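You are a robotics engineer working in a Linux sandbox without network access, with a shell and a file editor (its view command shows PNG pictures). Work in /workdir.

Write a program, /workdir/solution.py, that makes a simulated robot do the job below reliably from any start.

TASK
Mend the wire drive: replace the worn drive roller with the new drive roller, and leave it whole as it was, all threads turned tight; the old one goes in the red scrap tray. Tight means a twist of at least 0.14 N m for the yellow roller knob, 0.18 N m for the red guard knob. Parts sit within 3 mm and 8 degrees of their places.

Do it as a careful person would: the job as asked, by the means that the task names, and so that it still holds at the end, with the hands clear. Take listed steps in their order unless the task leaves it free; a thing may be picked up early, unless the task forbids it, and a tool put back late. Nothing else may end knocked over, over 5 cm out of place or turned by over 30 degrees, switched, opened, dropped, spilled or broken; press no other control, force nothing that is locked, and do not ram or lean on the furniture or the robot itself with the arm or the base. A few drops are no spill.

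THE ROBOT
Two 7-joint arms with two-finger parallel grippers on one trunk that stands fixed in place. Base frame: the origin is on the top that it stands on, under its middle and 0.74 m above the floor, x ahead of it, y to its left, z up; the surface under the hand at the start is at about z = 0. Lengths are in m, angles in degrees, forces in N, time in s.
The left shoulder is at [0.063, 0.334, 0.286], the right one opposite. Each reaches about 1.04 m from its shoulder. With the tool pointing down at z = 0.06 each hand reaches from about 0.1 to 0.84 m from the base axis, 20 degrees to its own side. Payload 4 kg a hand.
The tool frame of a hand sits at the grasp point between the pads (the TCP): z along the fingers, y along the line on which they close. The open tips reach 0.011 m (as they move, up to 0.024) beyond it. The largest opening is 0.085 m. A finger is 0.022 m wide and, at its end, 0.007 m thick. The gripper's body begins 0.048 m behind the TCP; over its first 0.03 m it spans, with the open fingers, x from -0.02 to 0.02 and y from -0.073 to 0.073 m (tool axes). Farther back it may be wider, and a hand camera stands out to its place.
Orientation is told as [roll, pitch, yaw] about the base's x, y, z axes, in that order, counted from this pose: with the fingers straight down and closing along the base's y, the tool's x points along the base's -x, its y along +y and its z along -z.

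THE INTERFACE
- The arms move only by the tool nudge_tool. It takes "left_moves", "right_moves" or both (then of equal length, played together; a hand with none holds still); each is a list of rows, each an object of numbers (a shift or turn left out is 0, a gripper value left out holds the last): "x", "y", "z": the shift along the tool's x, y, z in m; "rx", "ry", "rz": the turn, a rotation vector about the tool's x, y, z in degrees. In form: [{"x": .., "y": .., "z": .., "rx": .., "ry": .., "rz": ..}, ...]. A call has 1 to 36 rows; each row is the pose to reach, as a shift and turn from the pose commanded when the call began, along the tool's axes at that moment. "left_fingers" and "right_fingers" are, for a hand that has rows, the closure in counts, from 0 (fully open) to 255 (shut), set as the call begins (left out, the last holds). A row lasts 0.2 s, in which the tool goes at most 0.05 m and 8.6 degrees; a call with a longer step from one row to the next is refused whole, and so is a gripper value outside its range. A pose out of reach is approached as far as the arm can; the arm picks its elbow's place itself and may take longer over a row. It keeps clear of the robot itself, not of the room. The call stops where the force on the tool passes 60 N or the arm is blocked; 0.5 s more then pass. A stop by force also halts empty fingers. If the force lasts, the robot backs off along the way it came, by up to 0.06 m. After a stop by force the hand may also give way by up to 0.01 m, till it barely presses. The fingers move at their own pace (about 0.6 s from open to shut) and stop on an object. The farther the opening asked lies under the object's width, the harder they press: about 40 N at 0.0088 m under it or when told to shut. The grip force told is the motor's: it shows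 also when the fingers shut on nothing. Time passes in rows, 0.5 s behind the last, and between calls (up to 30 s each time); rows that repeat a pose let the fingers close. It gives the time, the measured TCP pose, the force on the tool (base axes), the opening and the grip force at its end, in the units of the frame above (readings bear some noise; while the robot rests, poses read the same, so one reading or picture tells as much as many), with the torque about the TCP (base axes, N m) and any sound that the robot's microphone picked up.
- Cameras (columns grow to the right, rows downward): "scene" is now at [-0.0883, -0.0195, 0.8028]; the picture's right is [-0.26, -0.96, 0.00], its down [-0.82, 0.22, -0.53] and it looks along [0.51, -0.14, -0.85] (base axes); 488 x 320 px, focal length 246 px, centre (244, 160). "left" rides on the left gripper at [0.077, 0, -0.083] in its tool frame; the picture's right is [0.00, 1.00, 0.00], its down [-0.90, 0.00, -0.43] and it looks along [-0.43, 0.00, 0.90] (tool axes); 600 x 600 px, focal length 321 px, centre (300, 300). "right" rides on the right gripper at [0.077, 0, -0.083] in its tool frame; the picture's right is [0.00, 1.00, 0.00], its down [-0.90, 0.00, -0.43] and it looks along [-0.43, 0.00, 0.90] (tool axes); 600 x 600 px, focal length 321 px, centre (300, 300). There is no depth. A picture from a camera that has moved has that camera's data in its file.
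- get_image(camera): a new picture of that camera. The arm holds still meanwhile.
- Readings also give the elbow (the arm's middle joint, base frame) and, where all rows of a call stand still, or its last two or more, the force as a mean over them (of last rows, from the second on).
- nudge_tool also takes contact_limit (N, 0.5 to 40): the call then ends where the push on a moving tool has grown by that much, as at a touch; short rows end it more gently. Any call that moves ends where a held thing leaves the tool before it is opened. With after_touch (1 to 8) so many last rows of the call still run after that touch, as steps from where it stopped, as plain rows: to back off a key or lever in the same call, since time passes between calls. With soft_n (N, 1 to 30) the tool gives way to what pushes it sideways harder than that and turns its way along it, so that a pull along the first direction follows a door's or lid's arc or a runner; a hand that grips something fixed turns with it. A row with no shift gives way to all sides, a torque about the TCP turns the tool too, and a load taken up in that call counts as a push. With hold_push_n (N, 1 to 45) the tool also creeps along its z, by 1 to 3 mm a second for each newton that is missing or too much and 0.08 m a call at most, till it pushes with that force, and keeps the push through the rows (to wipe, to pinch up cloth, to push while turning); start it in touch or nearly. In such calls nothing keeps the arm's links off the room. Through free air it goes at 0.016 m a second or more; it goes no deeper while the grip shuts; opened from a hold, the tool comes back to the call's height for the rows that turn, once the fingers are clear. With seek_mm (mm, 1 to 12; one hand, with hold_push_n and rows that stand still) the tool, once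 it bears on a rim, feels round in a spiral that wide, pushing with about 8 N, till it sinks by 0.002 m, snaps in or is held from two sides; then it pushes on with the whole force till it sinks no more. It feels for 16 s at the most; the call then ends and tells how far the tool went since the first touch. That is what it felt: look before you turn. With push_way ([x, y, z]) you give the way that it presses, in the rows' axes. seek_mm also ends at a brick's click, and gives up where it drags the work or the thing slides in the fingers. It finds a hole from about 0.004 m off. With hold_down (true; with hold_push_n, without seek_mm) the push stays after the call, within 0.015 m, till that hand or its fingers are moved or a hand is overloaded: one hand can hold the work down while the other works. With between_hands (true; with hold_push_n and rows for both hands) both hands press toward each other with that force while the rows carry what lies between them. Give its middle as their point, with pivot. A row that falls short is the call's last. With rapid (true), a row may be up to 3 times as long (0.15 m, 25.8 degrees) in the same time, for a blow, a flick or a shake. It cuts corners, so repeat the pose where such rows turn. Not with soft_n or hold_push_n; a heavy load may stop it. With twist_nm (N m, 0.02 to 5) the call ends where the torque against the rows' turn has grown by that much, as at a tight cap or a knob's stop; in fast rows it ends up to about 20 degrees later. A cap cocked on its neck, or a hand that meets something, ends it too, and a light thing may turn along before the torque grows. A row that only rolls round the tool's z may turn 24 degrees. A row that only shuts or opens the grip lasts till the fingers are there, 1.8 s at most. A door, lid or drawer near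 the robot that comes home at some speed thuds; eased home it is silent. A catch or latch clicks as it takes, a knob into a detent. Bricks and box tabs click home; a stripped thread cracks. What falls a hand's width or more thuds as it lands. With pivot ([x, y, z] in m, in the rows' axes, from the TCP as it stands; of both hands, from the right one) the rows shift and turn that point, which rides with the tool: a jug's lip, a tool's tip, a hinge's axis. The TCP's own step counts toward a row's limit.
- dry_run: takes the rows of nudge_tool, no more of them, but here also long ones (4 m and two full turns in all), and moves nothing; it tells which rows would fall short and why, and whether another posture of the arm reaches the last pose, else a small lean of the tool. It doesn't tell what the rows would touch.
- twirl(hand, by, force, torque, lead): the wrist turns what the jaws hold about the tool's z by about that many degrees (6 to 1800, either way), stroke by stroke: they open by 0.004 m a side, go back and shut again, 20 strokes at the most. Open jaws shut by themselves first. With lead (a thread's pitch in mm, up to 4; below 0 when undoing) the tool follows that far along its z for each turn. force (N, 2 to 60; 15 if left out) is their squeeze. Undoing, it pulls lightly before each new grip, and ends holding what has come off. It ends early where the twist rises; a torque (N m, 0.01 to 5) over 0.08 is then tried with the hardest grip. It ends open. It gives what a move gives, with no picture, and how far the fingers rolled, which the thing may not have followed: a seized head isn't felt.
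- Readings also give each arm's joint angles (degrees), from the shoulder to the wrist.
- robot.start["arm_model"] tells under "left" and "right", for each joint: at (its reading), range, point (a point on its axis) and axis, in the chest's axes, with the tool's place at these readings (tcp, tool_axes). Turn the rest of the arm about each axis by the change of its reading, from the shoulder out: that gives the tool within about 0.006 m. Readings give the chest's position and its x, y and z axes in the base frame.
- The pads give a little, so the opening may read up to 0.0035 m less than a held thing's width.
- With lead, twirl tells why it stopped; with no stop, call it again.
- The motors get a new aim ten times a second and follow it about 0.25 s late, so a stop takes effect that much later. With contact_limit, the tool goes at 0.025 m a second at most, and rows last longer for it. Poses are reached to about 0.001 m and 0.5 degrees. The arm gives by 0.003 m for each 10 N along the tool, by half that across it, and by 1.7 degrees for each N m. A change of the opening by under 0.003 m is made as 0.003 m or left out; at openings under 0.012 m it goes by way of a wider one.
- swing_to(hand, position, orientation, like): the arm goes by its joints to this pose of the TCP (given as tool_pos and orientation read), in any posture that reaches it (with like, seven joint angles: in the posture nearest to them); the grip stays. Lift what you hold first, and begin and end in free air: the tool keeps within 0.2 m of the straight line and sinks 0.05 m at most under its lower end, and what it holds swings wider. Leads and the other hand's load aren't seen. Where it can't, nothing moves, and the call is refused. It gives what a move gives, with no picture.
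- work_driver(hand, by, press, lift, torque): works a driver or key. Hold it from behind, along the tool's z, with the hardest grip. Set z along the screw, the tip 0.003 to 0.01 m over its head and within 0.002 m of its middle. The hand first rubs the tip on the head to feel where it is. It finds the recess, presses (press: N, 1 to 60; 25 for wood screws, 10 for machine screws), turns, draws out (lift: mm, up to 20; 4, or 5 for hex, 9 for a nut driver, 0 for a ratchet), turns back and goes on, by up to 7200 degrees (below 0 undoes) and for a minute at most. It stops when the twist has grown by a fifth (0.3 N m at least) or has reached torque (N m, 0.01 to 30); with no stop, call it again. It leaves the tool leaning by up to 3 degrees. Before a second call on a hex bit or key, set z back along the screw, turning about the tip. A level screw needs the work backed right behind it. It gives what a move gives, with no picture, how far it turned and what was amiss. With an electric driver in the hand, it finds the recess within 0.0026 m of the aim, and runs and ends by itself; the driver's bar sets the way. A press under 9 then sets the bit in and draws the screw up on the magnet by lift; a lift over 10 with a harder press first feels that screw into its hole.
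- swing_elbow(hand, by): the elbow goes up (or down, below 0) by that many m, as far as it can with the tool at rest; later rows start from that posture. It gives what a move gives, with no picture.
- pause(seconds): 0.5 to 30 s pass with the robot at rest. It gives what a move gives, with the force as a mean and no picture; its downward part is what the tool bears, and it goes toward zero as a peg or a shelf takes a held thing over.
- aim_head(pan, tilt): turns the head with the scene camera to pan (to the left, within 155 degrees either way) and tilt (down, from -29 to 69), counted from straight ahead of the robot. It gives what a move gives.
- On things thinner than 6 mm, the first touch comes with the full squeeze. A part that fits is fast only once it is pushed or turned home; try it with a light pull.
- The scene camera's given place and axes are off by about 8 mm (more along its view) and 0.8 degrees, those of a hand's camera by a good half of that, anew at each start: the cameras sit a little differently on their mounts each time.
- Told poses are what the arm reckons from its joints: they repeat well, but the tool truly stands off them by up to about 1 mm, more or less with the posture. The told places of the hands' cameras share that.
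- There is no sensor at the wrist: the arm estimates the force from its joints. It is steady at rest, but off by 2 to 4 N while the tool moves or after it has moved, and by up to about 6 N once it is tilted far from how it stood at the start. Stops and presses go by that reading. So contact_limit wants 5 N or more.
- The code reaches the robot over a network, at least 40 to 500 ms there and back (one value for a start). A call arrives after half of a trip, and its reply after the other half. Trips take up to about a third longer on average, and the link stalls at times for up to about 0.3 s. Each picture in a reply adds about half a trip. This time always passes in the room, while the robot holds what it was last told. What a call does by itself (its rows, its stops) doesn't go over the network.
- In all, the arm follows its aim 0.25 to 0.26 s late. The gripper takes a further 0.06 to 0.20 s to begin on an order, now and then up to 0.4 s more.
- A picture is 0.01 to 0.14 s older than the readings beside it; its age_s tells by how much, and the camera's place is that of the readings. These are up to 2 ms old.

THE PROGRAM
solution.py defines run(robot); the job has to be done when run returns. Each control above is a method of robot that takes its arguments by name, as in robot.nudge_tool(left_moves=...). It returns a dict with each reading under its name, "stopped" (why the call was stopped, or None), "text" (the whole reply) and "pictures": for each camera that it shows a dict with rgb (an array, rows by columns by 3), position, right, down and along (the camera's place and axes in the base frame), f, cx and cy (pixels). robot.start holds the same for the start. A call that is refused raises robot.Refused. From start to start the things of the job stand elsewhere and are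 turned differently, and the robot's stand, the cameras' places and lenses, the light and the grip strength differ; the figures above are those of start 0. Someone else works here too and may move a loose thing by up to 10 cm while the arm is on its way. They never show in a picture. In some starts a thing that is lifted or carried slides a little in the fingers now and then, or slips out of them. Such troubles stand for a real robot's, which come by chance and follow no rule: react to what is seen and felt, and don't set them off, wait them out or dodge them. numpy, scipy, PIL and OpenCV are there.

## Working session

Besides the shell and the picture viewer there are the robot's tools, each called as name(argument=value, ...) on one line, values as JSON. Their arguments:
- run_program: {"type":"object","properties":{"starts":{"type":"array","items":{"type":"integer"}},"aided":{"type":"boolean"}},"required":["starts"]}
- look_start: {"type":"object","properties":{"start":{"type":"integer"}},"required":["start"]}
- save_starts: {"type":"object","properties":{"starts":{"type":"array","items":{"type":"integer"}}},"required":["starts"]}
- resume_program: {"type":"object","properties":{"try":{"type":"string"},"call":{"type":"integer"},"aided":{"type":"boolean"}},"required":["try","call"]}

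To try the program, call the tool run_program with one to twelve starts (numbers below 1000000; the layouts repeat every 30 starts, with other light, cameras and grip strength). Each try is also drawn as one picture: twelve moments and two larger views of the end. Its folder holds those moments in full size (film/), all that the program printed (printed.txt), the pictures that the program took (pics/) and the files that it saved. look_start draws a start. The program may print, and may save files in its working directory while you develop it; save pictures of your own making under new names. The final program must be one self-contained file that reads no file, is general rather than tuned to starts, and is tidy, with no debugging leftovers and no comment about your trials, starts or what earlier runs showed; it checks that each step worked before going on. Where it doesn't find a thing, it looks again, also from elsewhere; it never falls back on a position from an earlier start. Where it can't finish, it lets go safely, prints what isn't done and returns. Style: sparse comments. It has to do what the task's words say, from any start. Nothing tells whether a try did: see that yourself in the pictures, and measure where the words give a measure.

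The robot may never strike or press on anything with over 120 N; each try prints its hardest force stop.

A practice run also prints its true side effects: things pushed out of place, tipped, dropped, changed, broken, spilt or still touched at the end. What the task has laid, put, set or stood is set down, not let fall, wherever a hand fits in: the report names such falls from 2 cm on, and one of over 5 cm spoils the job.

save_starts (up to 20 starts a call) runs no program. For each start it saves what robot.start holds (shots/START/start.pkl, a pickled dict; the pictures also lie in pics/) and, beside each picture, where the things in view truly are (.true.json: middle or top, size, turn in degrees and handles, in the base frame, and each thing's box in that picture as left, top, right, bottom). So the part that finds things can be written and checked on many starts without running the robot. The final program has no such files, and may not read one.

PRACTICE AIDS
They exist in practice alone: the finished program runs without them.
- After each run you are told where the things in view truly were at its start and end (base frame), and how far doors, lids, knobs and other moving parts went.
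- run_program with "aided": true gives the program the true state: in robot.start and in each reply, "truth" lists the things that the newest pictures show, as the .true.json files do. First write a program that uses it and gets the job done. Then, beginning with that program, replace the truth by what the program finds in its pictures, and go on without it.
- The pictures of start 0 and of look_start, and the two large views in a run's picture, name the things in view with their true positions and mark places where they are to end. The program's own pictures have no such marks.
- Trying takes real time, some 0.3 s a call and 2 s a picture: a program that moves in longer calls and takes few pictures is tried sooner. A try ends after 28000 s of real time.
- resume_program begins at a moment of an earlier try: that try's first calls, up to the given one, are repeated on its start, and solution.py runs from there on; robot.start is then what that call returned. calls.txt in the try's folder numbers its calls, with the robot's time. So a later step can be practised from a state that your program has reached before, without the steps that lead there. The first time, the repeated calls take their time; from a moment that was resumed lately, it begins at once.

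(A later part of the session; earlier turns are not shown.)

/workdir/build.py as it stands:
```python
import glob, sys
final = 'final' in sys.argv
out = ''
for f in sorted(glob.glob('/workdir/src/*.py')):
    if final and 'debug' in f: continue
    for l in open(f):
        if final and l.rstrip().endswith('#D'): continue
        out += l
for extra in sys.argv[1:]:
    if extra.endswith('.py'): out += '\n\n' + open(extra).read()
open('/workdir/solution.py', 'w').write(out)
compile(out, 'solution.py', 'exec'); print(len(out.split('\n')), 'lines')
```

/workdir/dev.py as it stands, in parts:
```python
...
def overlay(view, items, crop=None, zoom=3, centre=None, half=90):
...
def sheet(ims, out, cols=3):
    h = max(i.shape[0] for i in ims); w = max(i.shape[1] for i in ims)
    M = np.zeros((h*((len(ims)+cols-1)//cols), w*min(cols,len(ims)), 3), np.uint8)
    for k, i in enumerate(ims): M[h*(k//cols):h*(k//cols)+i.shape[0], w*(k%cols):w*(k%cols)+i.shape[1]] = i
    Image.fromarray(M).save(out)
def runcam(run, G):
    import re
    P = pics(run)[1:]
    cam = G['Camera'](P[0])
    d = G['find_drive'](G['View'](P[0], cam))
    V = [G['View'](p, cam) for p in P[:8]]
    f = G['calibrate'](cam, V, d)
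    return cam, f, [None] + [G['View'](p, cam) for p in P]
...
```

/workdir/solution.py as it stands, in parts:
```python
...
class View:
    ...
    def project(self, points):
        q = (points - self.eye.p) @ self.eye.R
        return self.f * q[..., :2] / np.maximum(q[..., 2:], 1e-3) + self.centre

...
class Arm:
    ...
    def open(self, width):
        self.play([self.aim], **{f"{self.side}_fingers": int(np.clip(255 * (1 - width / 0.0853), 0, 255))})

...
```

```bash
cd /workdir && cat src/30_job.py
```

```text
class Part:
    def __init__(self, name, shape, width, middle, depth, period, length=0.0):
        self.name, self.shape, self.width = name, shape, width
        self.middle, self.depth = middle, depth  # where the pads take it, and how far that lies beyond the TCP
        self.period = period  # the turn after which it fits its seat again; 0 for a knob
        self.spine = np.linspace(-length, length, 5)[:, None] / 2 * [0, 1, 0]
        self.pose = self.seat = None
        self.held = self.pinch = None  # while it is held: its pose in the tool's frame, and the fingers' opening

    def grip(self, pose, yaw, lean=0.0):
        R = slant(pose.R[:, 2], 25) @ tool_pose(pose.p, yaw, lean).R
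        return Pose(pose.apply(self.middle * UP) - R[:, 2] * (self.depth + 0.011 * abs(np.sin(lean * DEG))), R)

    def handle(self):
        """The pose and width to take it by: its own, or its upper edge's where the guard stands on its side."""
        upward = self.pose.R[2, 0]
        if self.shape is GUARD and abs(upward) > 0.6:
            side = np.sign(upward)
            return self.pose @ Pose([side * 0.008, 0, 0.004], turn([0, side * 90 * DEG, 0])), 0.011
        return self.pose, self.width

    def gap(self, points):
        return apart(points[..., None, :], self.pose.apply(self.spine)).min(-1) - self.width / 2

    def seen_at(self, pose):
        """Notes where the part rests: on its seat, flat on the table, or askew on something."""
        if pose.tilt > 90:
            pose = pose @ Pose(2 * self.shape.BODY.mean(0), DOWN)
        if self.pose and abs(wrap(pose.yaw - self.pose.yaw)) > 90:
            pose = pose @ Pose(ORIGIN, about_z(180))
        off = self.seat.inverse() @ pose
        if apart(off.p, ORIGIN) < 0.003 and abs(off.p[2]) < (0.002 if self.period else STUD):
            self.pose = self.seat
        elif pose.p[2] < 0.002 and pose.tilt < 14:
            self.pose = Pose(pose.p, about_z(pose.yaw)).at_height(0)
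        else:
            self.pose = pose

    def seated(self):
        return self.pose is self.seat

    def on_table(self):
        return not self.held and self.pose is not None and self.pose.p[2] == 0

    def upside_down(self):
        """The guard on its back has its rails a plate's thickness above the table."""
        return self.shape is GUARD and 0 < self.pose.p[2] < 0.007 and self.pose.tilt < 4


HOME = (0.31, -0.13, 0.28)
LOOKOUTS = [((0.31, -0.13), 0), ((0.26, 0.03), 0), ((0.33, -0.31), 0), ((0.27, -0.12), -90),
            ((0.30, 0.10), -90), ((0.42, -0.05), 0), ((0.27, -0.15), -180), ((0.42, -0.25), 0)]
HANDOVER, LEFT_REST = tool_pose([0.35, -0.02, 0.33], -90, 90), tool_pose([0.38, 0.45, 0.4], 0)
HIGH, ABOVE_DRIVE, TRAY_FLOOR = 0.32, 0.168, 0.004
CELL, ATTEMPTS = 4 * MM, 8
THREAD, STUD = 0.0062, 0.012  # how far above its seat a knob meets its thread, and the top of its stud
TIGHT = {RED: 0.18, YELLOW: 0.14}

# Boxes in the drive's frame: round the whole of it, and round its plate, its pressure arm and its three posts.
DRIVE_OUTSIDE = np.array([[[-0.05, -0.132, -0.1], [0.078, 0.092, 0.011]], [[-0.03, -0.135, -0.1], [0.067, 0.09, 0.132]]])
DRIVE_INSIDE = np.array([[[-0.03, -0.135, 0], [0.067, 0.082, 0.072]], [[0.014, -0.09, 0], [0.067, 0.09, 0.1]]]
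                        + [[[-0.006, y - 0.006, 0], [0.006, y + 0.006, z]]
                           for y, z in ((-0.055, 0.126), (0, 0.1), (0.055, 0.126))])


def cramp(points):
    """How far points of the table lie within the awkward reach round the trunk and the two shoulders."""
    zones = ((ORIGIN, 0.22), ((0.063, -0.334, 0), 0.33), ((0.063, 0.334, 0), 0.25))
    return 3 * sum(np.maximum(radius - apart(points, middle), 0) for middle, radius in zones)


def hand_points(opening):
    """Points on the outside of the hand, in the tool's frame; the first twelve are at the fingertips."""
    half = opening / 2
    sections = [(0.011, half, 0.022), (0.011, half + 0.007, 0.022), (0.011, half + 0.013, 0.0),
                (0.015, half + 0.025, -0.025), (0.02, 0.073, -0.048), (0.04, 0.073, -0.08), (0.045, 0.05, -0.13)]
    points = [[a * x, b * y, z] for x, y, z in sections for a in (-1, 0, 1) for b in (-1, 1)]
    return np.array(points + [[x, y, z] for x in (0.06, 0.1) for y in (-0.025, 0.025) for z in (-0.07, -0.11)])


class Job:
    def __init__(self, robot):
        self.robot, self.arm, self.left = robot, Arm(robot, "right"), Arm(robot, "left")
        self.red = Part("the red knob", RED, 0.0265, 0.0085, 0.0185, 0)
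        self.yellow = Part("the yellow knob", YELLOW, 0.0265, 0.0085, 0.0185, 0)
        self.guard = Part("the guard", GUARD, 0.054, 0.006, 0.017, 360, length=0.12)
        self.worn = Part("the worn roller", WORN, 0.04, 0.006, 0.019, 90)
        self.new = Part("the new roller", NEW, 0.04, 0.006, 0.019, 90)
        self.parts = [self.red, self.yellow, self.guard, self.worn, self.new]
        self.camera = self.drive = self.tray = None
        self.table = grid((0.25, -0.05), 0.36, CELL, 0.0)
        self.bare = np.zeros(self.table.shape[:2], bool)

    # Moving

    def go(self, *goals, **options):
        arrived = self.arm.move(*goals, **options)
        self.check_hold()
        if not arrived:
            raise Failure(f"the arm didn't get there ({self.arm.stopped})")

    def lift(self, by, step):
        self.go(self.arm.aim.shifted(by * UP), step=step)

    def carried(self):
        return next((part for part in self.parts if part.held), None)

    def check_hold(self):
        part = self.carried()
        if part and self.arm.stopped:
            self.arm.play([self.arm.aim] * 3)
        if part and self.arm["width"] < part.pinch - 0.007:
            self.let_go(part)
            raise Failure(f"{part.name} slipped out of the fingers")

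    def unwind(self):
        """Brings the elbow back up after the wrist's turning has swung it aside."""
        if abs(self.arm["joint angles"][2]) > 35:
            if not self.arm.move(self.raised(0.26)):
                self.travel(Pose(HOME, self.arm.aim.R))
            self.arm.swing(HOME)

    def raised(self, height):
        return self.arm.aim.at_height(max(self.arm.aim.p[2], height))

    def route(self, goal):
        return [self.raised(ABOVE_DRIVE), goal.at_height(max(ABOVE_DRIVE, goal.p[2])), goal]

    def travel(self, goal):
        rise, *onward = self.route(goal)
        if apart(goal.p, rise.p) < 0.012 and abs(wrap(heading(goal) - heading(rise))) < 10:
            return self.go(goal)
        if rise.p[2] > self.arm.aim.p[2] + MM:
            self.go(rise, step=0.02)
        self.go(*onward)

    def press_down(self, goal, force=6):
        """Lowers the tool to a touch; tells how far above the goal that came."""
        self.arm.move(goal, step=3 * MM, contact_limit=force)
        self.check_hold()
        return self.arm.pose.p[2] - goal.p[2]

    def clearance(self, tool, opening, part):
        """How far the hand keeps from the drive, the leaflet behind it and the other loose parts."""
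        points = tool.apply(hand_points(opening))
        local = self.drive.inverse().apply(points)
        boxes = DRIVE_INSIDE if tool.p[2] > 0.08 else DRIVE_OUTSIDE
        drive = np.maximum(boxes[:, None, 0] - local, local - boxes[:, None, 1]).max(-1).min()
        leaflet = max((0.085 + 0.35 * local[:, 2] - local[:, 0]).min(), 0.006)
        others = [other.gap(points[points[:, 2] < 0.03]).min(initial=1.0)
                  for other in self.parts if other is not part and other.on_table()]
        return min(drive, leaflet, *others)

    # Looking

    def look(self):
        picture = self.robot.get_image(camera="right")["pictures"]["right"]
        self.camera = self.camera or Camera(picture)
        view = View(picture, self.camera)
        view.tool = view.told @ self.arm.lens.inverse() if self.arm.lens else self.arm.pose
        return view

    def lookouts(self):
        for (x, y), yaw in LOOKOUTS:
            arrived = self.arm.move(*self.route(tool_pose([x, y, HIGH], yaw)))
            self.check_hold()
            if arrived:
                yield self.look()

    def map_table(self, view):
        colours, seen = view.plan(self.table)
        colours = cv2.GaussianBlur(colours, (0, 0), 0.7)
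        grey = colours.mean(-1)
        relief = cv2.morphologyEx(grey, cv2.MORPH_GRADIENT, np.ones((3, 3), np.uint8))
        self.bare |= seen & (np.ptp(colours, axis=-1) < 0.15 * grey) & (relief < 0.11 * grey) & (grey > 75)

    def clutter(self, points):
        """The share of the points that aren't over bare table."""
        cells = np.clip(np.round((points - self.table[0, 0])[:, :2] / CELL).astype(int), 0, len(self.table) - 1)
        return 1 - self.bare[cells[:, 0], cells[:, 1]].mean()

    def survey(self):
        self.left.retire()
        self.left.move(LEFT_REST)
        self.arm.retire()
        self.arm.swing([*LOOKOUTS[0][0], HIGH + 0.04])
        self.drive = first(map(self.study, self.lookouts()), "the drive wasn't found")
        for part in self.parts:
            part.seat = self.drive @ SEATS[part.shape]
            part.pose = None if part is self.new else part.seat
        log("mount", self.camera.mount * 1e3, "drive", self.drive.p, self.drive.yaw)  #D
        for count, view in enumerate(self.lookouts()):
            self.map_table(view)
            self.tray = self.tray or find_tray(view)
            roller = spot(NEW, view, self.drive.p, 0.4)
            if roller:
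                self.new.seen_at(roller)
            if count >= 1 and self.tray and self.new.pose:
                return
        raise Failure("the new roller wasn't found" if self.tray else "the scrap tray wasn't found")

    def study(self, overview):
        """The drive's frame, from an overview that shows it and from closer views all round."""
        rough, views = find_drive(overview), [overview]
        if not rough:
            return None
        for x, y, z, yaw in ((0, 0.055, 0.22, 0), (0, 0.055, 0.16, 0), (0.02, 0, 0.17, 0), (0, 0, 0.16, -90),
                             (0, 0.055, 0.16, -90), (0, 0, 0.2, -135), (0, 0.055, 0.17, -180)):
            if self.arm.move(tool_pose(rough.apply([x, y, z]), rough.yaw + yaw)):
                views.append(self.look())
        drive = calibrate(self.camera, views, rough)
        if drive:
            self.arm.agree_with(views)
            for view in views:
                self.map_table(view)
        return drive

    def see_on_table(self, part, radius):
        pose = spot(part.shape, self.look(), part.pose.at_height(0).p, radius)
        if not pose:
            raise Failure(f"{part.name} isn't seen on the table")
        part.seen_at(pose)

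    def inspect(self, part, near):
        """Looks at a place from three sides; tells the part's pose there, or None."""
        x, y, _ = self.drive.inverse().apply(near.p)
        point = self.drive.apply([min(x, 0.05), y, 0.21])
        point[:2] *= max(1, 0.22 / apart(point, ORIGIN))
        views = []
        for yaw in (-180, -90, 0):
            self.arm.move(*self.route(tool_pose(point, self.drive.yaw + yaw)))
            views.append(self.look())
        return resting_pose(part.shape, views, near, part.seat)

    def locate(self, part):
        """Finds a part that isn't where it was thought to be."""
        self.arm.move(self.raised(0.21), step=0.01)
        self.unwind()
        self.arm.open(0.085)
        sighted = (pose for view in self.lookouts() for z in (0, 0.075)
                   for match, pose in sightings(part.shape, view, part.pose.at_height(z).p, 0.3) if match > 0.55)
        part.seen_at(first((self.inspect(part, near) for near in chain([part.pose], sighted)),
                           f"{part.name} wasn't found"))
        log("located", part.name, part.pose.p * 1e3, part.pose.yaw, part.pose.tilt, part.seated())  #D

    def rise_of(self, part):
        """How far the part stands above its seat."""
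        view, slack = self.look(), np.array([0.25 * MM, 0.6 * MM, 3 * MM, 0, 0, 3 * DEG * bool(part.period)])
        match, pose = part.shape.best(view, (part.shape.fit([view], part.seat.shifted(z * MM * UP), slack, 2 * MM,
                                                            view.tool.R) for z in range(0, 14, 3)))
        log("rise", part.name, (pose.p - part.seat.p) * 1e3, pose.yaw - part.seat.yaw, match)  #D
        if match < 0.6:
            raise Failure(f"{part.name} isn't seen at its seat")
        return pose.p[2] - part.seat.p[2]

    def check_seated(self, part):
        if self.rise_of(part) > 0.002:
            raise Failure(f"{part.name} stands above its seat")
        part.pose = part.seat

    def measure_hold(self, part):
        """Finds how the part sits in the fingers; tells whether that could be seen."""
        view, shape = self.look(), part.shape
        expected, axes = view.tool @ part.held, view.tool.R
        roll = {0: 0, 90: 4, 360: 0.5}[part.period] * DEG
        match, pose = shape.best(view, [shape.fit([view], expected, np.array([MM, MM, 0, 0, 0, roll]), 2 * MM, axes)])
        log("hold", part.name, (view.tool.inverse() @ pose).p * 1e3, pose.yaw - heading(view.tool), match)  #D
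        if part.period:
            slack = np.array([4 * MM, 0.7 * MM, 4 * MM, 1 * DEG, 6 * DEG, 2 * roll])
            slid = shape.best(view, (shape.settle([view], expected.shifted(axes @ [x, 0, z] * MM), slack, 3 * MM, axes)
                                     for x in range(-10, 11, 5) for z in (0, 6)))
            if slid[0] > match + 0.07:
                match, pose = slid
                log("slid", part.name, (view.tool.inverse() @ pose).p * 1e3, pose.tilt, match)  #D
        if match > 0.5:
            part.held = view.tool.inverse() @ pose
        return match > 0.5

    def look_at_tray(self):
        for _ in range(4):
            self.travel(tool_pose(self.tray.p + [0.05, 0, ABOVE_DRIVE], 0))
            before, tray = self.tray, find_tray(self.look())
            log("tray", tray and tray.p, tray and tray.yaw)  #D
            self.tray = tray or first(map(find_tray, self.lookouts()), "the scrap tray wasn't found")
            if apart(self.tray.p, before.p) < 0.03:
                return

    def in_tray(self, part):
        return apart(part.pose.p, self.tray.p) < 0.055 and part.pose.p[2] < 0.015

    # Taking

    def close_on(self, part):
        width = part.handle()[1]
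        self.arm.shut()
        if abs(self.arm["width"] - width) > 0.004:
            self.arm.open(width + 0.016)
            raise Failure(f"the fingers missed {part.name}")
        part.held, part.pinch = self.arm.pose.inverse() @ part.pose, self.arm["width"]
        self.measure_hold(part)

    def choose_grip(self, part, opening, blocked):
        """The handiest grip on a loose part that is in reach and unlike the blocked ones, or None."""
        pose, options = part.handle()[0], []
        for spin, lean in product((90, 270) if part is self.guard else range(0, 360, 15), (0, -10, 10, -20, 20)):
            tool = part.grip(pose, (pose if part.period else self.drive).yaw + spin, lean)
< truncated lines 309-325 >
... radius)
                if apart(part.pose.p, before.p) > 0.008:
                    return None
                spin = about_z(wrap(part.pose.yaw - before.yaw, part.period) if part.period else 0)
                tool = Pose(part.pose.p + spin @ (tool.p - before.p), spin @ tool.R)
        return tool

    def pick_up(self, part):
        opening, blocked = max(part.handle()[1] + (0.018 if part.on_table() else 0.014), 0.036), []
        self.arm.open(opening)
        for _ in range(6):
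            tool = self.choose_grip(part, opening, blocked)
            if not tool:
                break
            tool = self.approach(part, tool)
            log("pick", part.name, tool and (tool.p * 1e3, heading(tool), 180 - tool.tilt, self.clearance(tool, opening, part)))  #D
            if tool and self.press_down(tool, 8) < 2 * MM:
                self.close_on(part)
                return self.lift(0.03, step=0.005)
            blocked += [tool] if tool else []
        if part.pose.p[2] < 0.02:
            self.drag(part, self.way_out(part))
        raise Failure(f"{part.name} couldn't be picked up")

    def way_out(self, part):
        """A short shift toward bare table, away from the drive and the robot."""
        def cost(way):
            moved = part.pose.shifted(way)
            return self.clutter(moved.apply(part.shape.BODY)) + cramp(moved.p) - 2 * apart(moved.p, self.drive.p)
        return min(0.05 * circle(16), key=cost)

    def drag(self, part, way):
        """Slides a part over the table with the shut fingertips on its top."""
        tools = (tool_pose(part.pose.at_height(0).p, self.drive.yaw - spin, lean) @ Pose(-0.024 * UP)
                 for lean in (0, -15, 15, -30, 30) for spin in range(0, 181, 45))
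        tool = first((tool for tool in tools if self.clearance(tool.shifted(0.008 * UP), 0, part) > 0
                      and self.arm.reaches(*self.route(tool), tool.shifted(way))), f"{part.name} is out of reach")
        log("drag", part.name, way * 1e3, heading(tool), 180 - tool.tilt)  #D
        self.travel(tool.shifted(0.14 * UP))
        self.arm.shut()
        self.go(tool.shifted(0.04 * UP))
        self.press_down(tool)
        self.arm.move(self.arm.aim.shifted(way), step=0.004, hold_push_n=8)
        part.pose = part.pose.shifted(way)
        self.arm.move(self.raised(0.1), step=0.01)

    def take_from_seat(self, part):
        self.arm.open(part.width + 0.012)
        tool = part.grip(part.seat, self.drive.yaw - 90 * (part is self.guard))
        self.travel(tool.shifted(0.035 * UP))
        self.check_seated(part)
        if self.press_down(tool, 8) > 2 * MM:
            raise Failure(f"something is in the way at {part.name}")
        self.close_on(part)
        self.lift(0.032, step=0.005)

    def straddle(self, knob, yaw):
        """Sets the open fingers round a knob on its thread; tells how far it stands above its seat."""
        rise = self.rise_of(knob)
        knob.pose = knob.seat.shifted(max(rise, 0) * UP)
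        self.go(knob.grip(knob.pose, self.drive.yaw + yaw).shifted(0.5 * MM * UP), step=0.008)
        return rise

    def unscrew(self, knob):
        self.arm.open(0.04)
        self.travel(knob.grip(knob.seat, self.drive.yaw - 180).shifted(0.03 * UP))
        last, force = -1.0, 35
        for _ in range(9):
            rise = self.straddle(knob, -180)
            last, force = rise, 60 if rise < last + 0.5 * MM else force
            if "come off" in self.arm.twirl(by=-720, force=force, lead=-1.0):
                knob.pose = knob.seat.at_height(self.arm.pose.p[2] - knob.depth - knob.middle - 0.5 * MM)
                self.close_on(knob)
                return self.lift(0.015, step=0.005)
        raise Failure(f"{knob.name} didn't come off")

    def take(self, part):
        self.unwind()
        if not part.seated():
            self.pick_up(part)
        elif part.period:
            self.take_from_seat(part)
        else:
            self.unscrew(part)

    # Putting down

    def let_go(self, part):
        part.pose, part.held = self.arm.pose @ part.held, None
        self.arm.open(part.pinch + 0.011)

    def free_places(self, part):
        """Points of bare table with room for the part, each with the tool's yaw there; the handiest first."""
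        bare = cv2.morphologyEx(self.bare.astype(np.uint8), cv2.MORPH_CLOSE, np.ones((3, 3), np.uint8))
        bare[self.drive.inverse().apply(self.table)[..., 0] > 0.08] = 0
        room = distance_transform_edt(np.pad(bare, 1))[1:-1, 1:-1] * CELL
        for other in self.parts:
            if other.on_table():
                room = np.minimum(room, other.gap(self.table) - 0.022)
        room[apart(self.table, ORIGIN) < 0.11] = 0
        awkward = apart(self.table, part.seat.p) + cramp(self.table)
        options, tried = [], []
        for order, yaw in enumerate((self.drive.yaw - 90, self.drive.yaw)):
            along = np.round(part.spine @ about_z(yaw + 90).T / CELL).astype(int)[:, :2]
            spare = np.min([np.roll(room, shift, (0, 1)) for shift in along], 0) - part.width / 2
            cost = awkward - 5 * np.minimum(spare, 0.04) + 0.03 * order
            options += [(cost[i, j], self.table[i, j], yaw)
                        for i, j in np.argwhere(spare > 0.016) if i % 3 == j % 3 == 0]
        for _, point, yaw in sorted(options, key=itemgetter(0)):
            if len(tried) < 25 and all(apart(point, place) > 0.03 or yaw != way for place, way in tried):
                tried.append((point, yaw))
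                yield Pose(point), yaw

    def set_down(self, part, places, floor):
        """Sets the part down at the first of the tool's poses that will do."""
        def above(tool, height):
            body = part.shape.BODY
            return tool.shifted((floor + height - (tool @ part.held).apply(body)[:, 2].min() + body[:, 2].min()) * UP)

        for tool in (above(place, 0.0) for place in places):
            if self.clearance(tool, part.pinch + 0.018, part) > 0.005 and self.arm.reaches(*self.route(tool)):
                self.travel(above(tool, 0.028))
                if self.arm is not self.left:
                    self.measure_hold(part)
                if self.press_down(above(tool, -0.006)) < 0.016:
                    self.let_go(part)
                    return self.lift(0.045, step=0.015)
        raise Failure(f"there is no place for {part.name}")

    def park(self, part):
        tools = (part.grip(place, yaw) for place, yaw in self.free_places(part))
        self.set_down(part, (Pose(tool.p, slant((tool @ part.held).R[:, 2], 30).T @ tool.R) for tool in tools), 0.0)
        self.see_on_table(part, 0.03)

    def turn_over(self, guard):
        """Passes the guard to the left hand, which takes it from the other side and lays it down."""
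        right, left = self.arm, self.left
        back, aside = Pose(-0.07 * UP), Pose([-0.035, 0, 0])
        left.swing([0.34, 0.3, 0.4])
        self.travel(Pose(HOME, right.aim.R))
        self.go(HANDOVER)
        self.measure_hold(guard)
        upright = right.pose @ guard.held @ Pose(0.0085 * UP, DOWN)
        grip = max((upright @ guard.grip(Pose(ORIGIN), yaw) @ aside for yaw in (-90, 90)), key=lambda tool: tool.R[2, 0])
        try:
            if left.move(grip @ back) and left.move(grip, step=3 * MM, contact_limit=10):
                left.shut()
            if abs(left["width"] - guard.width) > 0.004:
                raise Failure("the left hand didn't get the guard")
            self.let_go(guard)
            right.move(right.aim @ back, tool_pose([0.33, -0.31, HIGH], 0))
            self.arm, guard.held = left, left.pose.inverse() @ upright
            self.go(tool_pose([0.3, 0.05, HIGH], 45))
            left.swing([0.3, 0.05, HIGH])
            self.set_down(guard, (guard.grip(place, wrap(yaw - 45, 180) + 45) @ aside
                                  for place, yaw in self.free_places(guard)), 0.0)
        finally:
            if self.arm is left:
                self.lower_and_let_go()
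            self.arm = right
            left.open(0.085)
            left.move(left.aim @ back, (left.aim @ back).at_height(HIGH), LEFT_REST)
        self.locate(guard)
        if not guard.on_table():
            raise Failure("the guard didn't get turned over")

    def lower_and_let_go(self):
        with suppress(Failure, self.robot.Refused):
            if self.carried():
                self.press_down(self.arm.aim.at_height(0.02))
                self.let_go(self.carried())

    def scrap(self, part):
        self.look_at_tray()
        yaw = wrap(self.tray.yaw + 30, 90) - 30
        place = Pose(self.tray.p + about_z(yaw) @ [0.012, 0, TRAY_FLOOR])
        self.set_down(part, (part.grip(place, yaw, lean) for lean in (0, 7, 14, 21)), TRAY_FLOOR)
        view = self.look()
        match, part.pose = part.shape.best(view, [part.shape.settle([view], Pose(part.pose.p).at_height(TRAY_FLOOR),
                                                                    LYING, 5 * MM)])
        log("scrapped", part.pose.p, match)  #D
        self.look_at_tray()
        if match < 0.5 or not self.in_tray(part):
            raise Failure(f"{part.name} isn't seen in the tray")

    # Fitting

    def tool_for(self, part, rise):
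        """The tool's pose that holds the part this far above its seat."""
        goal = part.seat.shifted(rise * UP)
        spin = wrap(self.drive.yaw - heading(goal @ part.held.inverse()))
        if part.period:
            spin = round(spin / part.period) * part.period
        tool = goal @ Pose(ORIGIN, about_z(spin)) @ part.held.inverse()
        if tool.tilt < 166 or abs(wrap(heading(tool) - self.drive.yaw, 90)) > 13:
            raise Failure(f"{part.name} sits askew in the fingers")
        return tool

    def slip_on(self, part, clear, rest):
        """Lowers the part from the height clear of its posts to where it rests on them."""
        def shortfall(tool):
            return self.press_down(tool.at_height(self.tool_for(part, rest - 0.004).p[2]), 7) - 0.004

        self.travel(self.tool_for(part, clear + 0.015))
        for attempt in range(3):
            seen = self.measure_hold(part)
            self.go(self.tool_for(part, clear + (0.003 if seen else 0.012)), step=0.006)
            if not (self.measure_hold(part) or seen):
                raise Failure(f"{part.name} isn't seen in the fingers")
            short = shortfall(self.tool_for(part, rest))
            log("slip_on", part.name, short * 1e3)  #D
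            if short > 0.0015:
                self.arm.play([self.arm.aim] * 5, hold_push_n=10, seek_mm=3 + attempt)
                self.check_hold()
                short = shortfall(self.arm.pose)
                log("sought", part.name, short * 1e3)  #D
            if short < 0.0015:
                return self.let_go(part)
            self.lift(clear - rest - short + 0.008, step=0.005)
        raise Failure(f"{part.name} didn't go onto its seat")

    def mount(self, part):
        self.slip_on(part, 0.018 if part is self.guard else 0.024, 0.0)
        self.lift(0.035, step=0.01)
        self.check_seated(part)

    def screw_on(self, knob):
        self.slip_on(knob, STUD, THREAD)
        self.straddle(knob, 0)
        for _ in range(9):
            stop = self.arm.twirl(by=720, force=35, lead=1.0, torque=0.25)
            if self.straddle(knob, 0) < 1.2 * MM and stop:
                twist, stands = self.tighten()
                if stands and twist > TIGHT[knob.shape] + 0.07:
                    self.check_seated(knob)
                    print(f"{knob.name.capitalize()} took a twist of {twist:.2f} N m.")
                    return
        raise Failure(f"{knob.name} didn't get tight")

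    def tighten(self):
        """Turns a knob hand-tight; tells the greatest twist, and whether the fingers ended by riding up its lobes."""
        def step(degrees):
            self.arm.play([self.arm.aim @ Pose(ORIGIN, about_z(degrees))] * 3)
            return self.arm["ft_torque"][2], self.arm["width"]

        idle = np.mean([step(2.0)[0] for _ in range(8)][1:])
        self.arm.shut()
        twists, widths = np.transpose([step(1.25) for _ in range(48)])
        self.arm.open(0.04)
        log("tight", idle, np.round((twists - idle) * 100).astype(int).tolist())  #D
        return uniform_filter1d(twists, 5).max() - idle, (widths - np.minimum.accumulate(widths)).max() > 0.3 * MM

    # The job

    def steps(self):
        """Each step's words, its part, how the part is put, and the test that a part found anew needs no more."""
        return [
            ("take off the red knob", self.red, self.park, Part.on_table),
            ("take off the guard", self.guard, self.park, Part.on_table),
            ("take off the yellow knob", self.yellow, self.park, Part.on_table),
            ("scrap the worn roller", self.worn, self.scrap, self.in_tray),
            ("fit the new roller", self.new, self.mount, Part.seated),
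            ("screw the yellow knob tight", self.yellow, self.screw_on, lambda knob: False),
            ("fit the guard", self.guard, self.mount, Part.seated),
            ("screw the red knob tight", self.red, self.screw_on, lambda knob: False),
        ]

    def recover(self, part, done):
        """After a failure, brings the part to rest flat on the table, unless it is on its seat or where it belongs."""
        if not part.held:
            self.locate(part)
            if part.on_table() or part.seated() or done(part):
                return
            self.pick_up(part)
        if part.upside_down():
            self.turn_over(part)
        else:
            self.park(part)

    def persist(self, part, put, done):
        for attempt in range(ATTEMPTS):
            try:
                if attempt:
                    self.recover(part, done)
                    if done(part):
                        return
                self.take(part)
                return put(part)
            except (Failure, self.robot.Refused) as failure:
                log("FAILURE", failure)  #D
                if attempt == ATTEMPTS - 1:
                    raise

    def stand_clear(self):
        """Puts down whatever is still held and lifts the hand away."""
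        with suppress(Failure, self.robot.Refused):
            if self.carried():
                self.park(self.carried())
        self.lower_and_let_go()
        self.arm.move(self.raised(0.28), step=0.02)


def run(robot):
    robot = Logged(robot)  #D
    job = Job(robot)
    steps = job.steps()
    try:
        job.survey()
        while steps:
            log("=====", steps[0][0])  #D
            job.persist(*steps[0][1:])
            steps.pop(0)
        print("Done: the new roller is fitted, both knobs are tight and the worn roller is in the tray.")
    except (Failure, robot.Refused) as failure:
        print(f"Stopped: {failure}. Not done: " + "; ".join(step[0] for step in steps) + ".")
    job.stand_clear()
```

```bash
cd /workdir && sed -n 296,335p src/30_job.py; cat src/90_debug.py; cat x_drag.py; cat x_flip.py; cat lg.sh; ls runs | tail -20
```

```text
        width = part.handle()[1]
        self.arm.shut()
        if abs(self.arm["width"] - width) > 0.004:
            self.arm.open(width + 0.016)
            raise Failure(f"the fingers missed {part.name}")
        part.held, part.pinch = self.arm.pose.inverse() @ part.pose, self.arm["width"]
        self.measure_hold(part)

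    def choose_grip(self, part, opening, blocked):
        """The handiest grip on a loose part that is in reach and unlike the blocked ones, or None."""
        pose, options = part.handle()[0], []
        for spin, lean in product((90, 270) if part is self.guard else range(0, 360, 15), (0, -10, 10, -20, 20)):
            tool = part.grip(pose, (pose if part.period else self.drive).yaw + spin, lean)
            room, across = self.clearance(tool, opening, part), tool.R[:, 1]
            cost = (abs(heading(tool) + 70) / 90 + abs(lean) / 4 - 150 * min(room, 0.02) + 10 * (room < 0.002)
                    + 30 * abs(across @ pose.R[:, 2]) + 8 * (part is self.new and spin % 90 > 0)
                    + 3 * part.on_table() * self.clutter(tool.apply(hand_points(opening + 0.008)[:12]))
                    + 20 * sum(abs(across @ other.R[:, 1]) > 0.9 for other in blocked))
            if room > (-0.004 if part.on_table() else -0.012):
                options.append((cost, tool))
        tools = (tool for _, tool in sorted(options, key=itemgetter(0)))
        return next((tool for tool in tools if self.arm.reaches(*self.route(tool))), None)

    def approach(self, part, tool):
        """Brings the hand over a grip, looking anew at each stage; gives the corrected grip, or None."""
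        for height, radius in ((0.14, 0.13), (0.04, 0.13), (0.04, 0.02)):
            self.travel(tool.shifted(height * UP))
            if part.on_table():
                before = part.pose
                self.see_on_table(part, radius)
                if apart(part.pose.p, before.p) > 0.008:
                    return None
                spin = about_z(wrap(part.pose.yaw - before.yaw, part.period) if part.period else 0)
                tool = Pose(part.pose.p + spin @ (tool.p - before.p), spin @ tool.R)
        return tool

    def pick_up(self, part):
        opening, blocked = max(part.handle()[1] + (0.018 if part.on_table() else 0.014), 0.036), []
        self.arm.open(opening)
        for _ in range(6):


_state = {"t": 0, "n": 0, "file": None}


def log(*items):
    def text(x):
        if isinstance(x, np.ndarray):
            return np.array2string(x, precision=4 if np.abs(x).max() < 1 else 2, suppress_small=True)
        if isinstance(x, (float, np.floating)):
            return f"{x:.3f}"
        if isinstance(x, (list, tuple)):
            return "(" + " ".join(map(text, x)) + ")"
        return str(x)
    _state["file"] = _state["file"] or open("log.txt", "w", buffering=1)
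    line = f"{_state['t']:7.1f} " + " ".join(map(text, items))
    _state["file"].write(line + "\n")
    if items[0] in ("FAILURE", "located"):
        print(line[:100])


def note_reply(arm):
    r = arm.reply
    _state["t"] = r["t"]
    extra = [l for l in r["text"].split("\n") if not l.startswith(("t:", "left_", "right_", "chest", "head pan", "left joints", "right joints"))]
    log("   ", arm.side[0], arm["tool_pos"].__repr__(), arm["orientation"].__repr__(), "F", arm["ft_force"].__repr__(), "Tz", arm["ft_torque"][2].__repr__(),
        "w", arm["width"].__repr__(), "J", [round(a) for a in arm["joint angles"]], " | ".join(extra)[:400])


def note_truth(job, reply):
    _state["n"] += 1
    log("  pic", _state["n"], [f"{t['name'][:3]}:{[round(1e3*c) for c in t['centre']]},{t['yaw']:.0f},{t['tilt']}".replace(" ", "") for t in reply.get("truth", [])
                 if "centre" in t and any(k in t["name"] for k in ("guard", "roller"))])


class Logged:
    def __init__(self, robot):
        self._robot = robot

    def __getattr__(self, name):
        return getattr(self._robot, name)

    def get_image(self, **options):
        reply = self._robot.get_image(**options)
        note_truth(None, reply)
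        return reply
_log = log
def log(*items):
    if items[0] in ("FAILURE", "located"):
        items = (items[0].lower() + ":",) + items[1:]
    _log(*items)

def run(robot):
    robot = Logged(robot); job = Job(robot); job.survey()
    red, yellow, guard, worn, new = job.parts
    job.persist(red, job.park, Part.on_table)
    job.persist(guard, job.park, Part.on_table)
    rng = np.random.default_rng(1)
    for k in range(14):
        try:
            job.take(red)
            job.travel(tool_pose([0.34, 0.06, 0.168], -90, rng.normal() * 5))
            way = rng.normal(size=3) * [1, 1, 0]; way = unit(way) * 0.025
            job.go(job.arm.aim.shifted(-2 * way))
            job.arm.play([job.arm.aim.shifted(way * i) for i in (1, 2, 3, 4)], right_fingers=160)
            red.pose, red.held = job.arm.pose @ red.held, None
            job.locate(red)
            t = [t for t in robot.get_image(camera="right")["truth"] if "red guard" in t["name"]]
            log("T drop", red.pose.p * 1e3, red.pose.tilt, t and (np.array(t[0]["centre"]) * 1e3, t[0]["tilt"]))
            if not red.on_table():
                job.recover(red, Part.on_table)
        except Failure as f:
            log("T fail", f); break
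    job.persist(red, job.park, Part.on_table)
    job.persist(new, lambda p: job.set_down(p, [p.grip(Pose([0.33, 0.13, 0]), -90)], 0), Part.on_table)
    new.seen_at(new.pose)
    for target in (job.drive.apply([-0.082, 0, 0]), np.array([0.16, -0.19, 0])):
        try:
            job.take(guard); job.set_down(guard, [guard.grip(Pose([0.235, -0.12, 0]), -90)], 0.0); job.see_on_table(guard, 0.03)
            job.drag(guard, target - guard.pose.p)
            job.locate(guard)
            log("T placed", guard.pose.p, guard.pose.yaw)
            job.persist(guard, job.park, lambda p: False)
            log("T recovered", guard.pose.p)
        except Failure as f:
            log("T fail", f)
    job.stand_clear()
def run(robot):
    robot = Logged(robot); job = Job(robot); job.survey()
    red, yellow, guard, worn, new = job.parts
    job.persist(red, job.park, Part.on_table)
    def flip(part):
        log("===== flip")
        try: job.turn_over(guard)
        except Failure as f: print("first flip:", f)
    job.persist(guard, flip, lambda p: False)
    log("===== flip back")
    try:
        job.recover(guard, Part.seated)
        job.persist(guard, job.mount, Part.seated)
    except Failure as f:
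        print("GAVE UP", f)
    job.stand_clear()
#!/bin/bash
# lg.sh run pattern : short view of a log
grep -v " dry " runs/$1/log.txt | grep -E "${2:-.}" | cut -c1-${3:-200}
029_start8
030_start137
031_start137
032_start121
033_start125
033_start133
033_start137
033_start149
034_start150
034_start152
034_start153
034_start156
034_start157
034_start161
034_start164
034_start165
034_start166
034_start168
035_start149
036_start149
```

```bash
cd /workdir && ls runs/036_start149/pics | tail -12; ./lg.sh 036_start149 "T |resting|failure|located" 220 | tail; cat dev.py; cat mont.py
```

```text
564_right.json
564_right.png
567_right.json
567_right.png
569_right.json
569_right.png
571_right.json
571_right.png
574_right.json
574_right.png
577_right.json
577_right.png
 1187.6 resting ((0.570 [297.27 200.17   6.25] 168 32) (0.490 [491.24  44.03  61.99] 148 70) (0.490 [491.05  44.41  62.  ] -170 72))
 1211.4 resting ((0.490 [525.61   9.14 106.48] -120 71) (0.490 [489.11  43.31  64.71] 76 71) (0.480 [537.57  57.29  -3.52] -5 21))
 1228.6 resting ((0.580 [449.66 217.9   33.28] 36 122) (0.510 [490.98  46.88  60.22] -18 74) (0.510 [489.71  47.71  61.94] -4 73))
 1264.2 resting ((0.520 [490.58  47.47  60.71] -14 73) (0.520 [533.3   48.5    2.42] -5 22) (0.450 [491.    46.69  60.15] -26 80))
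 1280.1 failure: the red knob wasn't found
 1298.8 resting ((0.540 [296.88 199.42   6.63] 93 34) (0.530 [293.22 197.18   6.46] -81 34) (0.500 [490.37  47.2   61.49] 146 70))
 1322.8 resting ((0.500 [535.38  57.    -0.25] -5 20) (0.480 [511.57  45.15  65.83] -42 102) (0.400 [542.59  14.69 111.57] 102 101))
 1339.9 resting ((0.590 [447.3  215.82  33.01] 52 102) (0.500 [536.93  45.14  -2.76] 4 22) (0.480 [512.14  53.11  62.84] 19 102))
 1375.3 resting ((0.480 [535.89  49.44  -1.27] 5 23) (0.480 [512.45  52.73  63.94] -96 104) (0.410 [489.76  40.3   64.97] -63 87))
 1391.2 failure: the red knob wasn't found
import json, glob, numpy as np
from PIL import Image
def load(f):
    d = json.load(open(f.replace('.png', '.json')))
    d = {k: (np.array(v) if isinstance(v, list) else v) for k, v in d.items()}
    d['rgb'] = np.array(Image.open(f).convert('RGB')); d['file'] = f
    return d
def pics(run, cam='right'):
    return [load(f) for f in sorted(glob.glob(f'{run}/pics/*_{cam}.png'))]
def truth(s):
    T = {}
    for c in ['scene', 'left', 'right']:
        for t in json.load(open(f'shots/{s%30}/pics/000_{c}.true.json'))['things']:
            if 'centre' in t: T[t['name']] = t
    return T

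def overlay(view, items, crop=None, zoom=3, centre=None, half=90):
    import cv2
    if centre is None: centre = view.project(items[0][1].p)
    c = np.round(centre).astype(int)
    im = np.clip(view.rgb, 0, 255).astype(np.uint8)
    im = cv2.copyMakeBorder(im, 400, 400, 400, 400, cv2.BORDER_CONSTANT)
    x0, y0 = np.clip(c, -100, 700) - half
    im = cv2.resize(im[y0+400:y0+400+2*half, x0+400:x0+400+2*half], None, fx=zoom, fy=zoom, interpolation=cv2.INTER_CUBIC)
    for shape, pose in items:
        pts, _ = shape.outline(view, pose)
        for u, v in view.project(pose.apply(pts)):
            cv2.circle(im, (int(round((u-x0+.5)*zoom-.5)), int(round((v-y0+.5)*zoom-.5))), 1, (0, 255, 0), -1)
    return im[::-1, ::-1]
def sheet(ims, out, cols=3):
    h = max(i.shape[0] for i in ims); w = max(i.shape[1] for i in ims)
    M = np.zeros((h*((len(ims)+cols-1)//cols), w*min(cols,len(ims)), 3), np.uint8)
    for k, i in enumerate(ims): M[h*(k//cols):h*(k//cols)+i.shape[0], w*(k%cols):w*(k%cols)+i.shape[1]] = i
    Image.fromarray(M).save(out)
def runcam(run, G):
    import re
    P = pics(run)[1:]
    cam = G['Camera'](P[0])
    d = G['find_drive'](G['View'](P[0], cam))
    V = [G['View'](p, cam) for p in P[:8]]
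    f = G['calibrate'](cam, V, d)
    return cam, f, [None] + [G['View'](p, cam) for p in P]
CAM = np.array([[0, 1, 0], [-.9, 0, -.43], [-.43, 0, .9]]).T
def toolof(view, G):
    a = np.arctan2(.43, .9); R = np.array([[0, 1, 0], [-np.cos(a), 0, -np.sin(a)], [-np.sin(a), 0, np.cos(a)]]).T
    return view.told @ G['Pose']([.077, 0, -.083], R).inverse()
def events(run):
    import re
    n=0; tr=''
    for l in open(run+'/log.txt'):
        w=l.split()
        if len(w)>2 and w[1]=='pic': n=int(w[2]); tr=l
        elif len(w)>4 and w[1] in('hold','spot','rise'):
            name=w[3]; key={'guard':'cle'}.get(name,name[:3])
            m=re.search(key+r':\[(-?\d+),(-?\d+),(-?\d+)\],(-?\d+),(\d+)',tr)
            yield n,w[1],name,l,(list(map(float,m.groups())) if m else None)
def tools(run, G):
    import re
    from scipy.spatial.transform import Rotation
    out=[None]
    for l in open(run+'/log.txt'):
        w=l.split()
        if len(w)<3: continue
        if w[1]=='r': n=[float(x) for x in re.findall(r'-?\d+\.\d*',l)]
        if w[1]=='pic': out.append(G['Pose'](n[1:4],Rotation.from_euler('xyz',n[4:7],degrees=True).as_matrix()@G['DOWN']))
    return out
import sys
from PIL import Image, ImageDraw
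def mont(files, out, cols=3, rot=True, size=None, crop=None):
    ims=[]
    for f in files:
        im=Image.open(f).convert('RGB')
        if crop: im=im.crop(crop)
        if rot and 'scene' not in f: im=im.rotate(180)
        if size: im=im.resize((size,int(size*im.height/im.width)),Image.LANCZOS)
        ImageDraw.Draw(im).text((3,3),f.split('/')[-1],fill=(0,255,255))
        ims.append(im)
    w=max(i.width for i in ims);h=max(i.height for i in ims)
    rows=(len(ims)+cols-1)//cols
    M=Image.new('RGB',(w*min(cols,len(ims)),h*rows))
    for i,im in enumerate(ims): M.paste(im,(w*(i%cols),h*(i//cols)))
    M.save(out)
if __name__=='__main__':
    mont(sys.argv[2:],sys.argv[1])
```

```bash
cd /workdir && python build.py && ./lg.sh 036_start149 "T |resting|failure|located|pic" 150 | grep -v "pic" | head -20; ./lg.sh 036_start149 "pic" 30 | awk '$1>1040 && $1<1200' | head -30 | tr '\n' ' '
```

```text
1275 lines
  384.5 resting ((0.980 [312.7   48.22  -0.37] -2 2) (0.980 [312.7   48.12  -0.38] -140 2) (0.980 [312.76  48.25  -0.37] -1 2))
  384.5 located: the red knob [312.7   48.22   0.  ] 178.127 0.000 False
  384.5 T drop [312.7   48.22   0.  ] 0.000 ([312.  47.   9.] 0)
  433.1 resting ((0.500 [288.37 199.76   7.77] 177 18) (0.470 [490.81  47.16  61.28] 93 72) (0.450 [490.92  45.04  61.88] 166 73))
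  456.9 resting ((0.530 [489.66  47.9   62.81] -27 78) (0.520 [489.61  49.35  63.09] 74 76) (0.510 [489.7   48.39  62.66] -67 69))
  474.1 resting ((0.490 [536.32  44.89  -2.01] -2 23) (0.420 [503.33  57.34  63.73] -10 92) (0.420 [502.89  57.59  64.29] 100 87))
  509.3 resting ((0.500 [535.11  49.5   -0.9 ] 5 23) (0.480 [513.07  52.2   62.78] 38 104) (0.450 [492.2   47.11  58.45] -42 77))
  525.2 T fail the red knob wasn't found
  540.9 failure: the fingers missed the red knob
  557.7 resting ((0.550 [293.17 197.46   5.82] 164 32) (0.500 [289.03 194.79   5.92] 173 41) (0.450 [490.99  44.77  61.48] 157 72))
  579.9 resting ((0.620 [289.56 209.39  24.72] 79 20) (0.620 [289.   208.28  25.83] 114 15) (0.570 [288.51 207.59  21.76] 7 9))
  595.5 resting ((0.530 [536.25  56.85  -0.85] -4 21) (0.500 [491.06  48.05  60.28] 7 69) (0.490 [491.92  43.58  61.12] 55 71))
  612.7 resting ((0.520 [533.14  45.17   2.33] -4 24) (0.450 [489.25  44.09  64.23] -77 80) (0.450 [447.75 215.82  29.19] 0 94))
  630.0 resting ((0.650 [447.3  215.18  31.6 ] 21 76) (0.630 [449.72 214.98  24.84] 12 69) (0.620 [438.22 196.26  37.7 ] 33 104))
  667.1 resting ((0.510 [490.    43.25  63.79] -34 70) (0.490 [534.37  49.33   0.8 ] 6 23) (0.440 [489.16  45.    63.69] 56 81))
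  689.9 resting ((0.610 [286.95 207.67  23.19] 36 16) (0.610 [288.94 208.76  22.68] -75 20) (0.600 [289.84 209.37  23.68] 61 25))
  697.5 failure: the red knob wasn't found
  722.9 resting ((0.440 [490.58  44.95  62.61] 106 73) (0.440 [490.16  47.85  62.75] 170 73) (0.430 [490.14  47.76  62.77] 123 73))
  746.8 resting ((0.500 [490.68  48.49  61.06] 10 69) (0.500 [490.55  47.16  61.48] -8 70) (0.500 [534.45  56.58   1.4 ] -6 21))
  764.0 resting ((0.710 [447.35 213.4   37.13] 43 112) (0.490 [534.7   45.12   1.24] 1 22) (0.450 [490.69  47.43  60.72] -46 78))
 1041.7   pic 143 (new:[254,-9  1050.1   pic 144 (new:[254,-9  1057.7   pic 145 (new:[254,-9  1067.5   pic 146 (new:[254,-9  1071.9   pic 147 (new:[254,-9  1076.4   pic 148 (new:[254,-9  1080.5   pic 149 (new:[254,-9  1083.8   pic 150 (new:[254,-9  1091.3   pic 151 (new:[254,-9  1095.8   pic 152 (new:[254,-9  1100.2   pic 153 (new:[254,-9  1108.6   pic 154 (new:[254,-9  1113.0   pic 155 (new:[254,-9  1117.4   pic 156 (new:[254,-9  1123.8   pic 157 (new:[254,-9  1128.3   pic 158 (new:[254,-9  1132.0   pic 159 (new:[254,-9  1136.4   pic 160 (new:[254,-9  1144.0   pic 161 (new:[254,-9  1148.4   pic 162 (new:[254,-9  1152.8   pic 163 (new:[254,-9  1161.2   pic 164 (new:[254,-9  1168.8   pic 165 (new:[254,-9  1178.8   pic 166 (new:[254,-9  1183.2   pic 167 (new:[254,-9  1187.6   pic 168 (new:[254,-9  1191.8   pic 169 (new:[254,-9  1195.1   pic 170 (new:[254,-9 
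```

```bash
cd /workdir && cat > t18.py <<'EOF'
import dev, numpy as np
G={}; exec(open('solution.py').read(), G); G['log']=lambda *a:None
cam,f,V=dev.runcam('runs/036_start149',G)
print(len(V), f.p)
ims=[]
for i in range(20,60):
    s=G['sightings'](G['RED'],V[i],np.array([.33,.06,0]),.3)
    for m,p in s:
        if p.p[0]<.42 and m>.4: print(i,round(m,2),np.round(p.p*1e3), np.round(V[i].eye.p*1e3))
EOF
python t18.py
```

```text
206 [ 0.37481193 -0.11386709  0.        ]
20 0.97 [345.  36.   0.] [215. 152. 140.]
21 0.97 [345.  36.  -0.] [215. 152. 156.]
22 0.95 [346.  35.  -0.] [327. 115. 255.]
23 0.95 [346.  36.  -0.] [327. 115. 155.]
24 0.94 [346.  36.  -0.] [327. 115. 155.]
25 0.84 [346.  36.  -0.] [327. 116. 115.]
26 0.94 [313.  48.  -0.] [468.  77. 298.]
27 0.97 [312.  48.  -0.] [388. 161. 298.]
28 0.97 [312.  48.  -0.] [304.  81. 298.]
29 0.97 [312.  48.  -0.] [304.  81. 298.]
30 0.96 [312.  48.  -0.] [294. 128. 255.]
31 0.96 [312.  49.  -0.] [293. 129. 155.]
32 0.96 [312.  49.  -0.] [294. 129. 155.]
33 0.84 [312.  49.  -0.] [292. 129. 115.]
47 0.9 [188. 236.  -0.] [302. 183. 408.]
49 0.42 [287. 214.  -0.] [507.  35. 298.]
58 0.93 [187. 235.  -0.] [178.  33. 409.]
59 0.95 [188. 236.  -0.] [270. 233. 298.]
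```

```bash
cd /workdir && cat > t18.py <<'EOF'
import dev, numpy as np
G={}; exec(open('solution.py').read(), G); G['log']=lambda *a:None
cam,f,V=dev.runcam('runs/036_start149',G)
P=G['Pose']
ims=[dev.overlay(V[i],[],centre=V[i].project(np.array([.187,.235,.006])),half=40,zoom=4) for i in (47,58,59)]
ims+=[dev.overlay(V[i],[],centre=V[i].project(np.array([.312,.048,.006])),half=40,zoom=4) for i in (26,28,30)]
dev.sheet(ims,'view/k.png')
EOF
python t18.py
```

```text
(no output)
```

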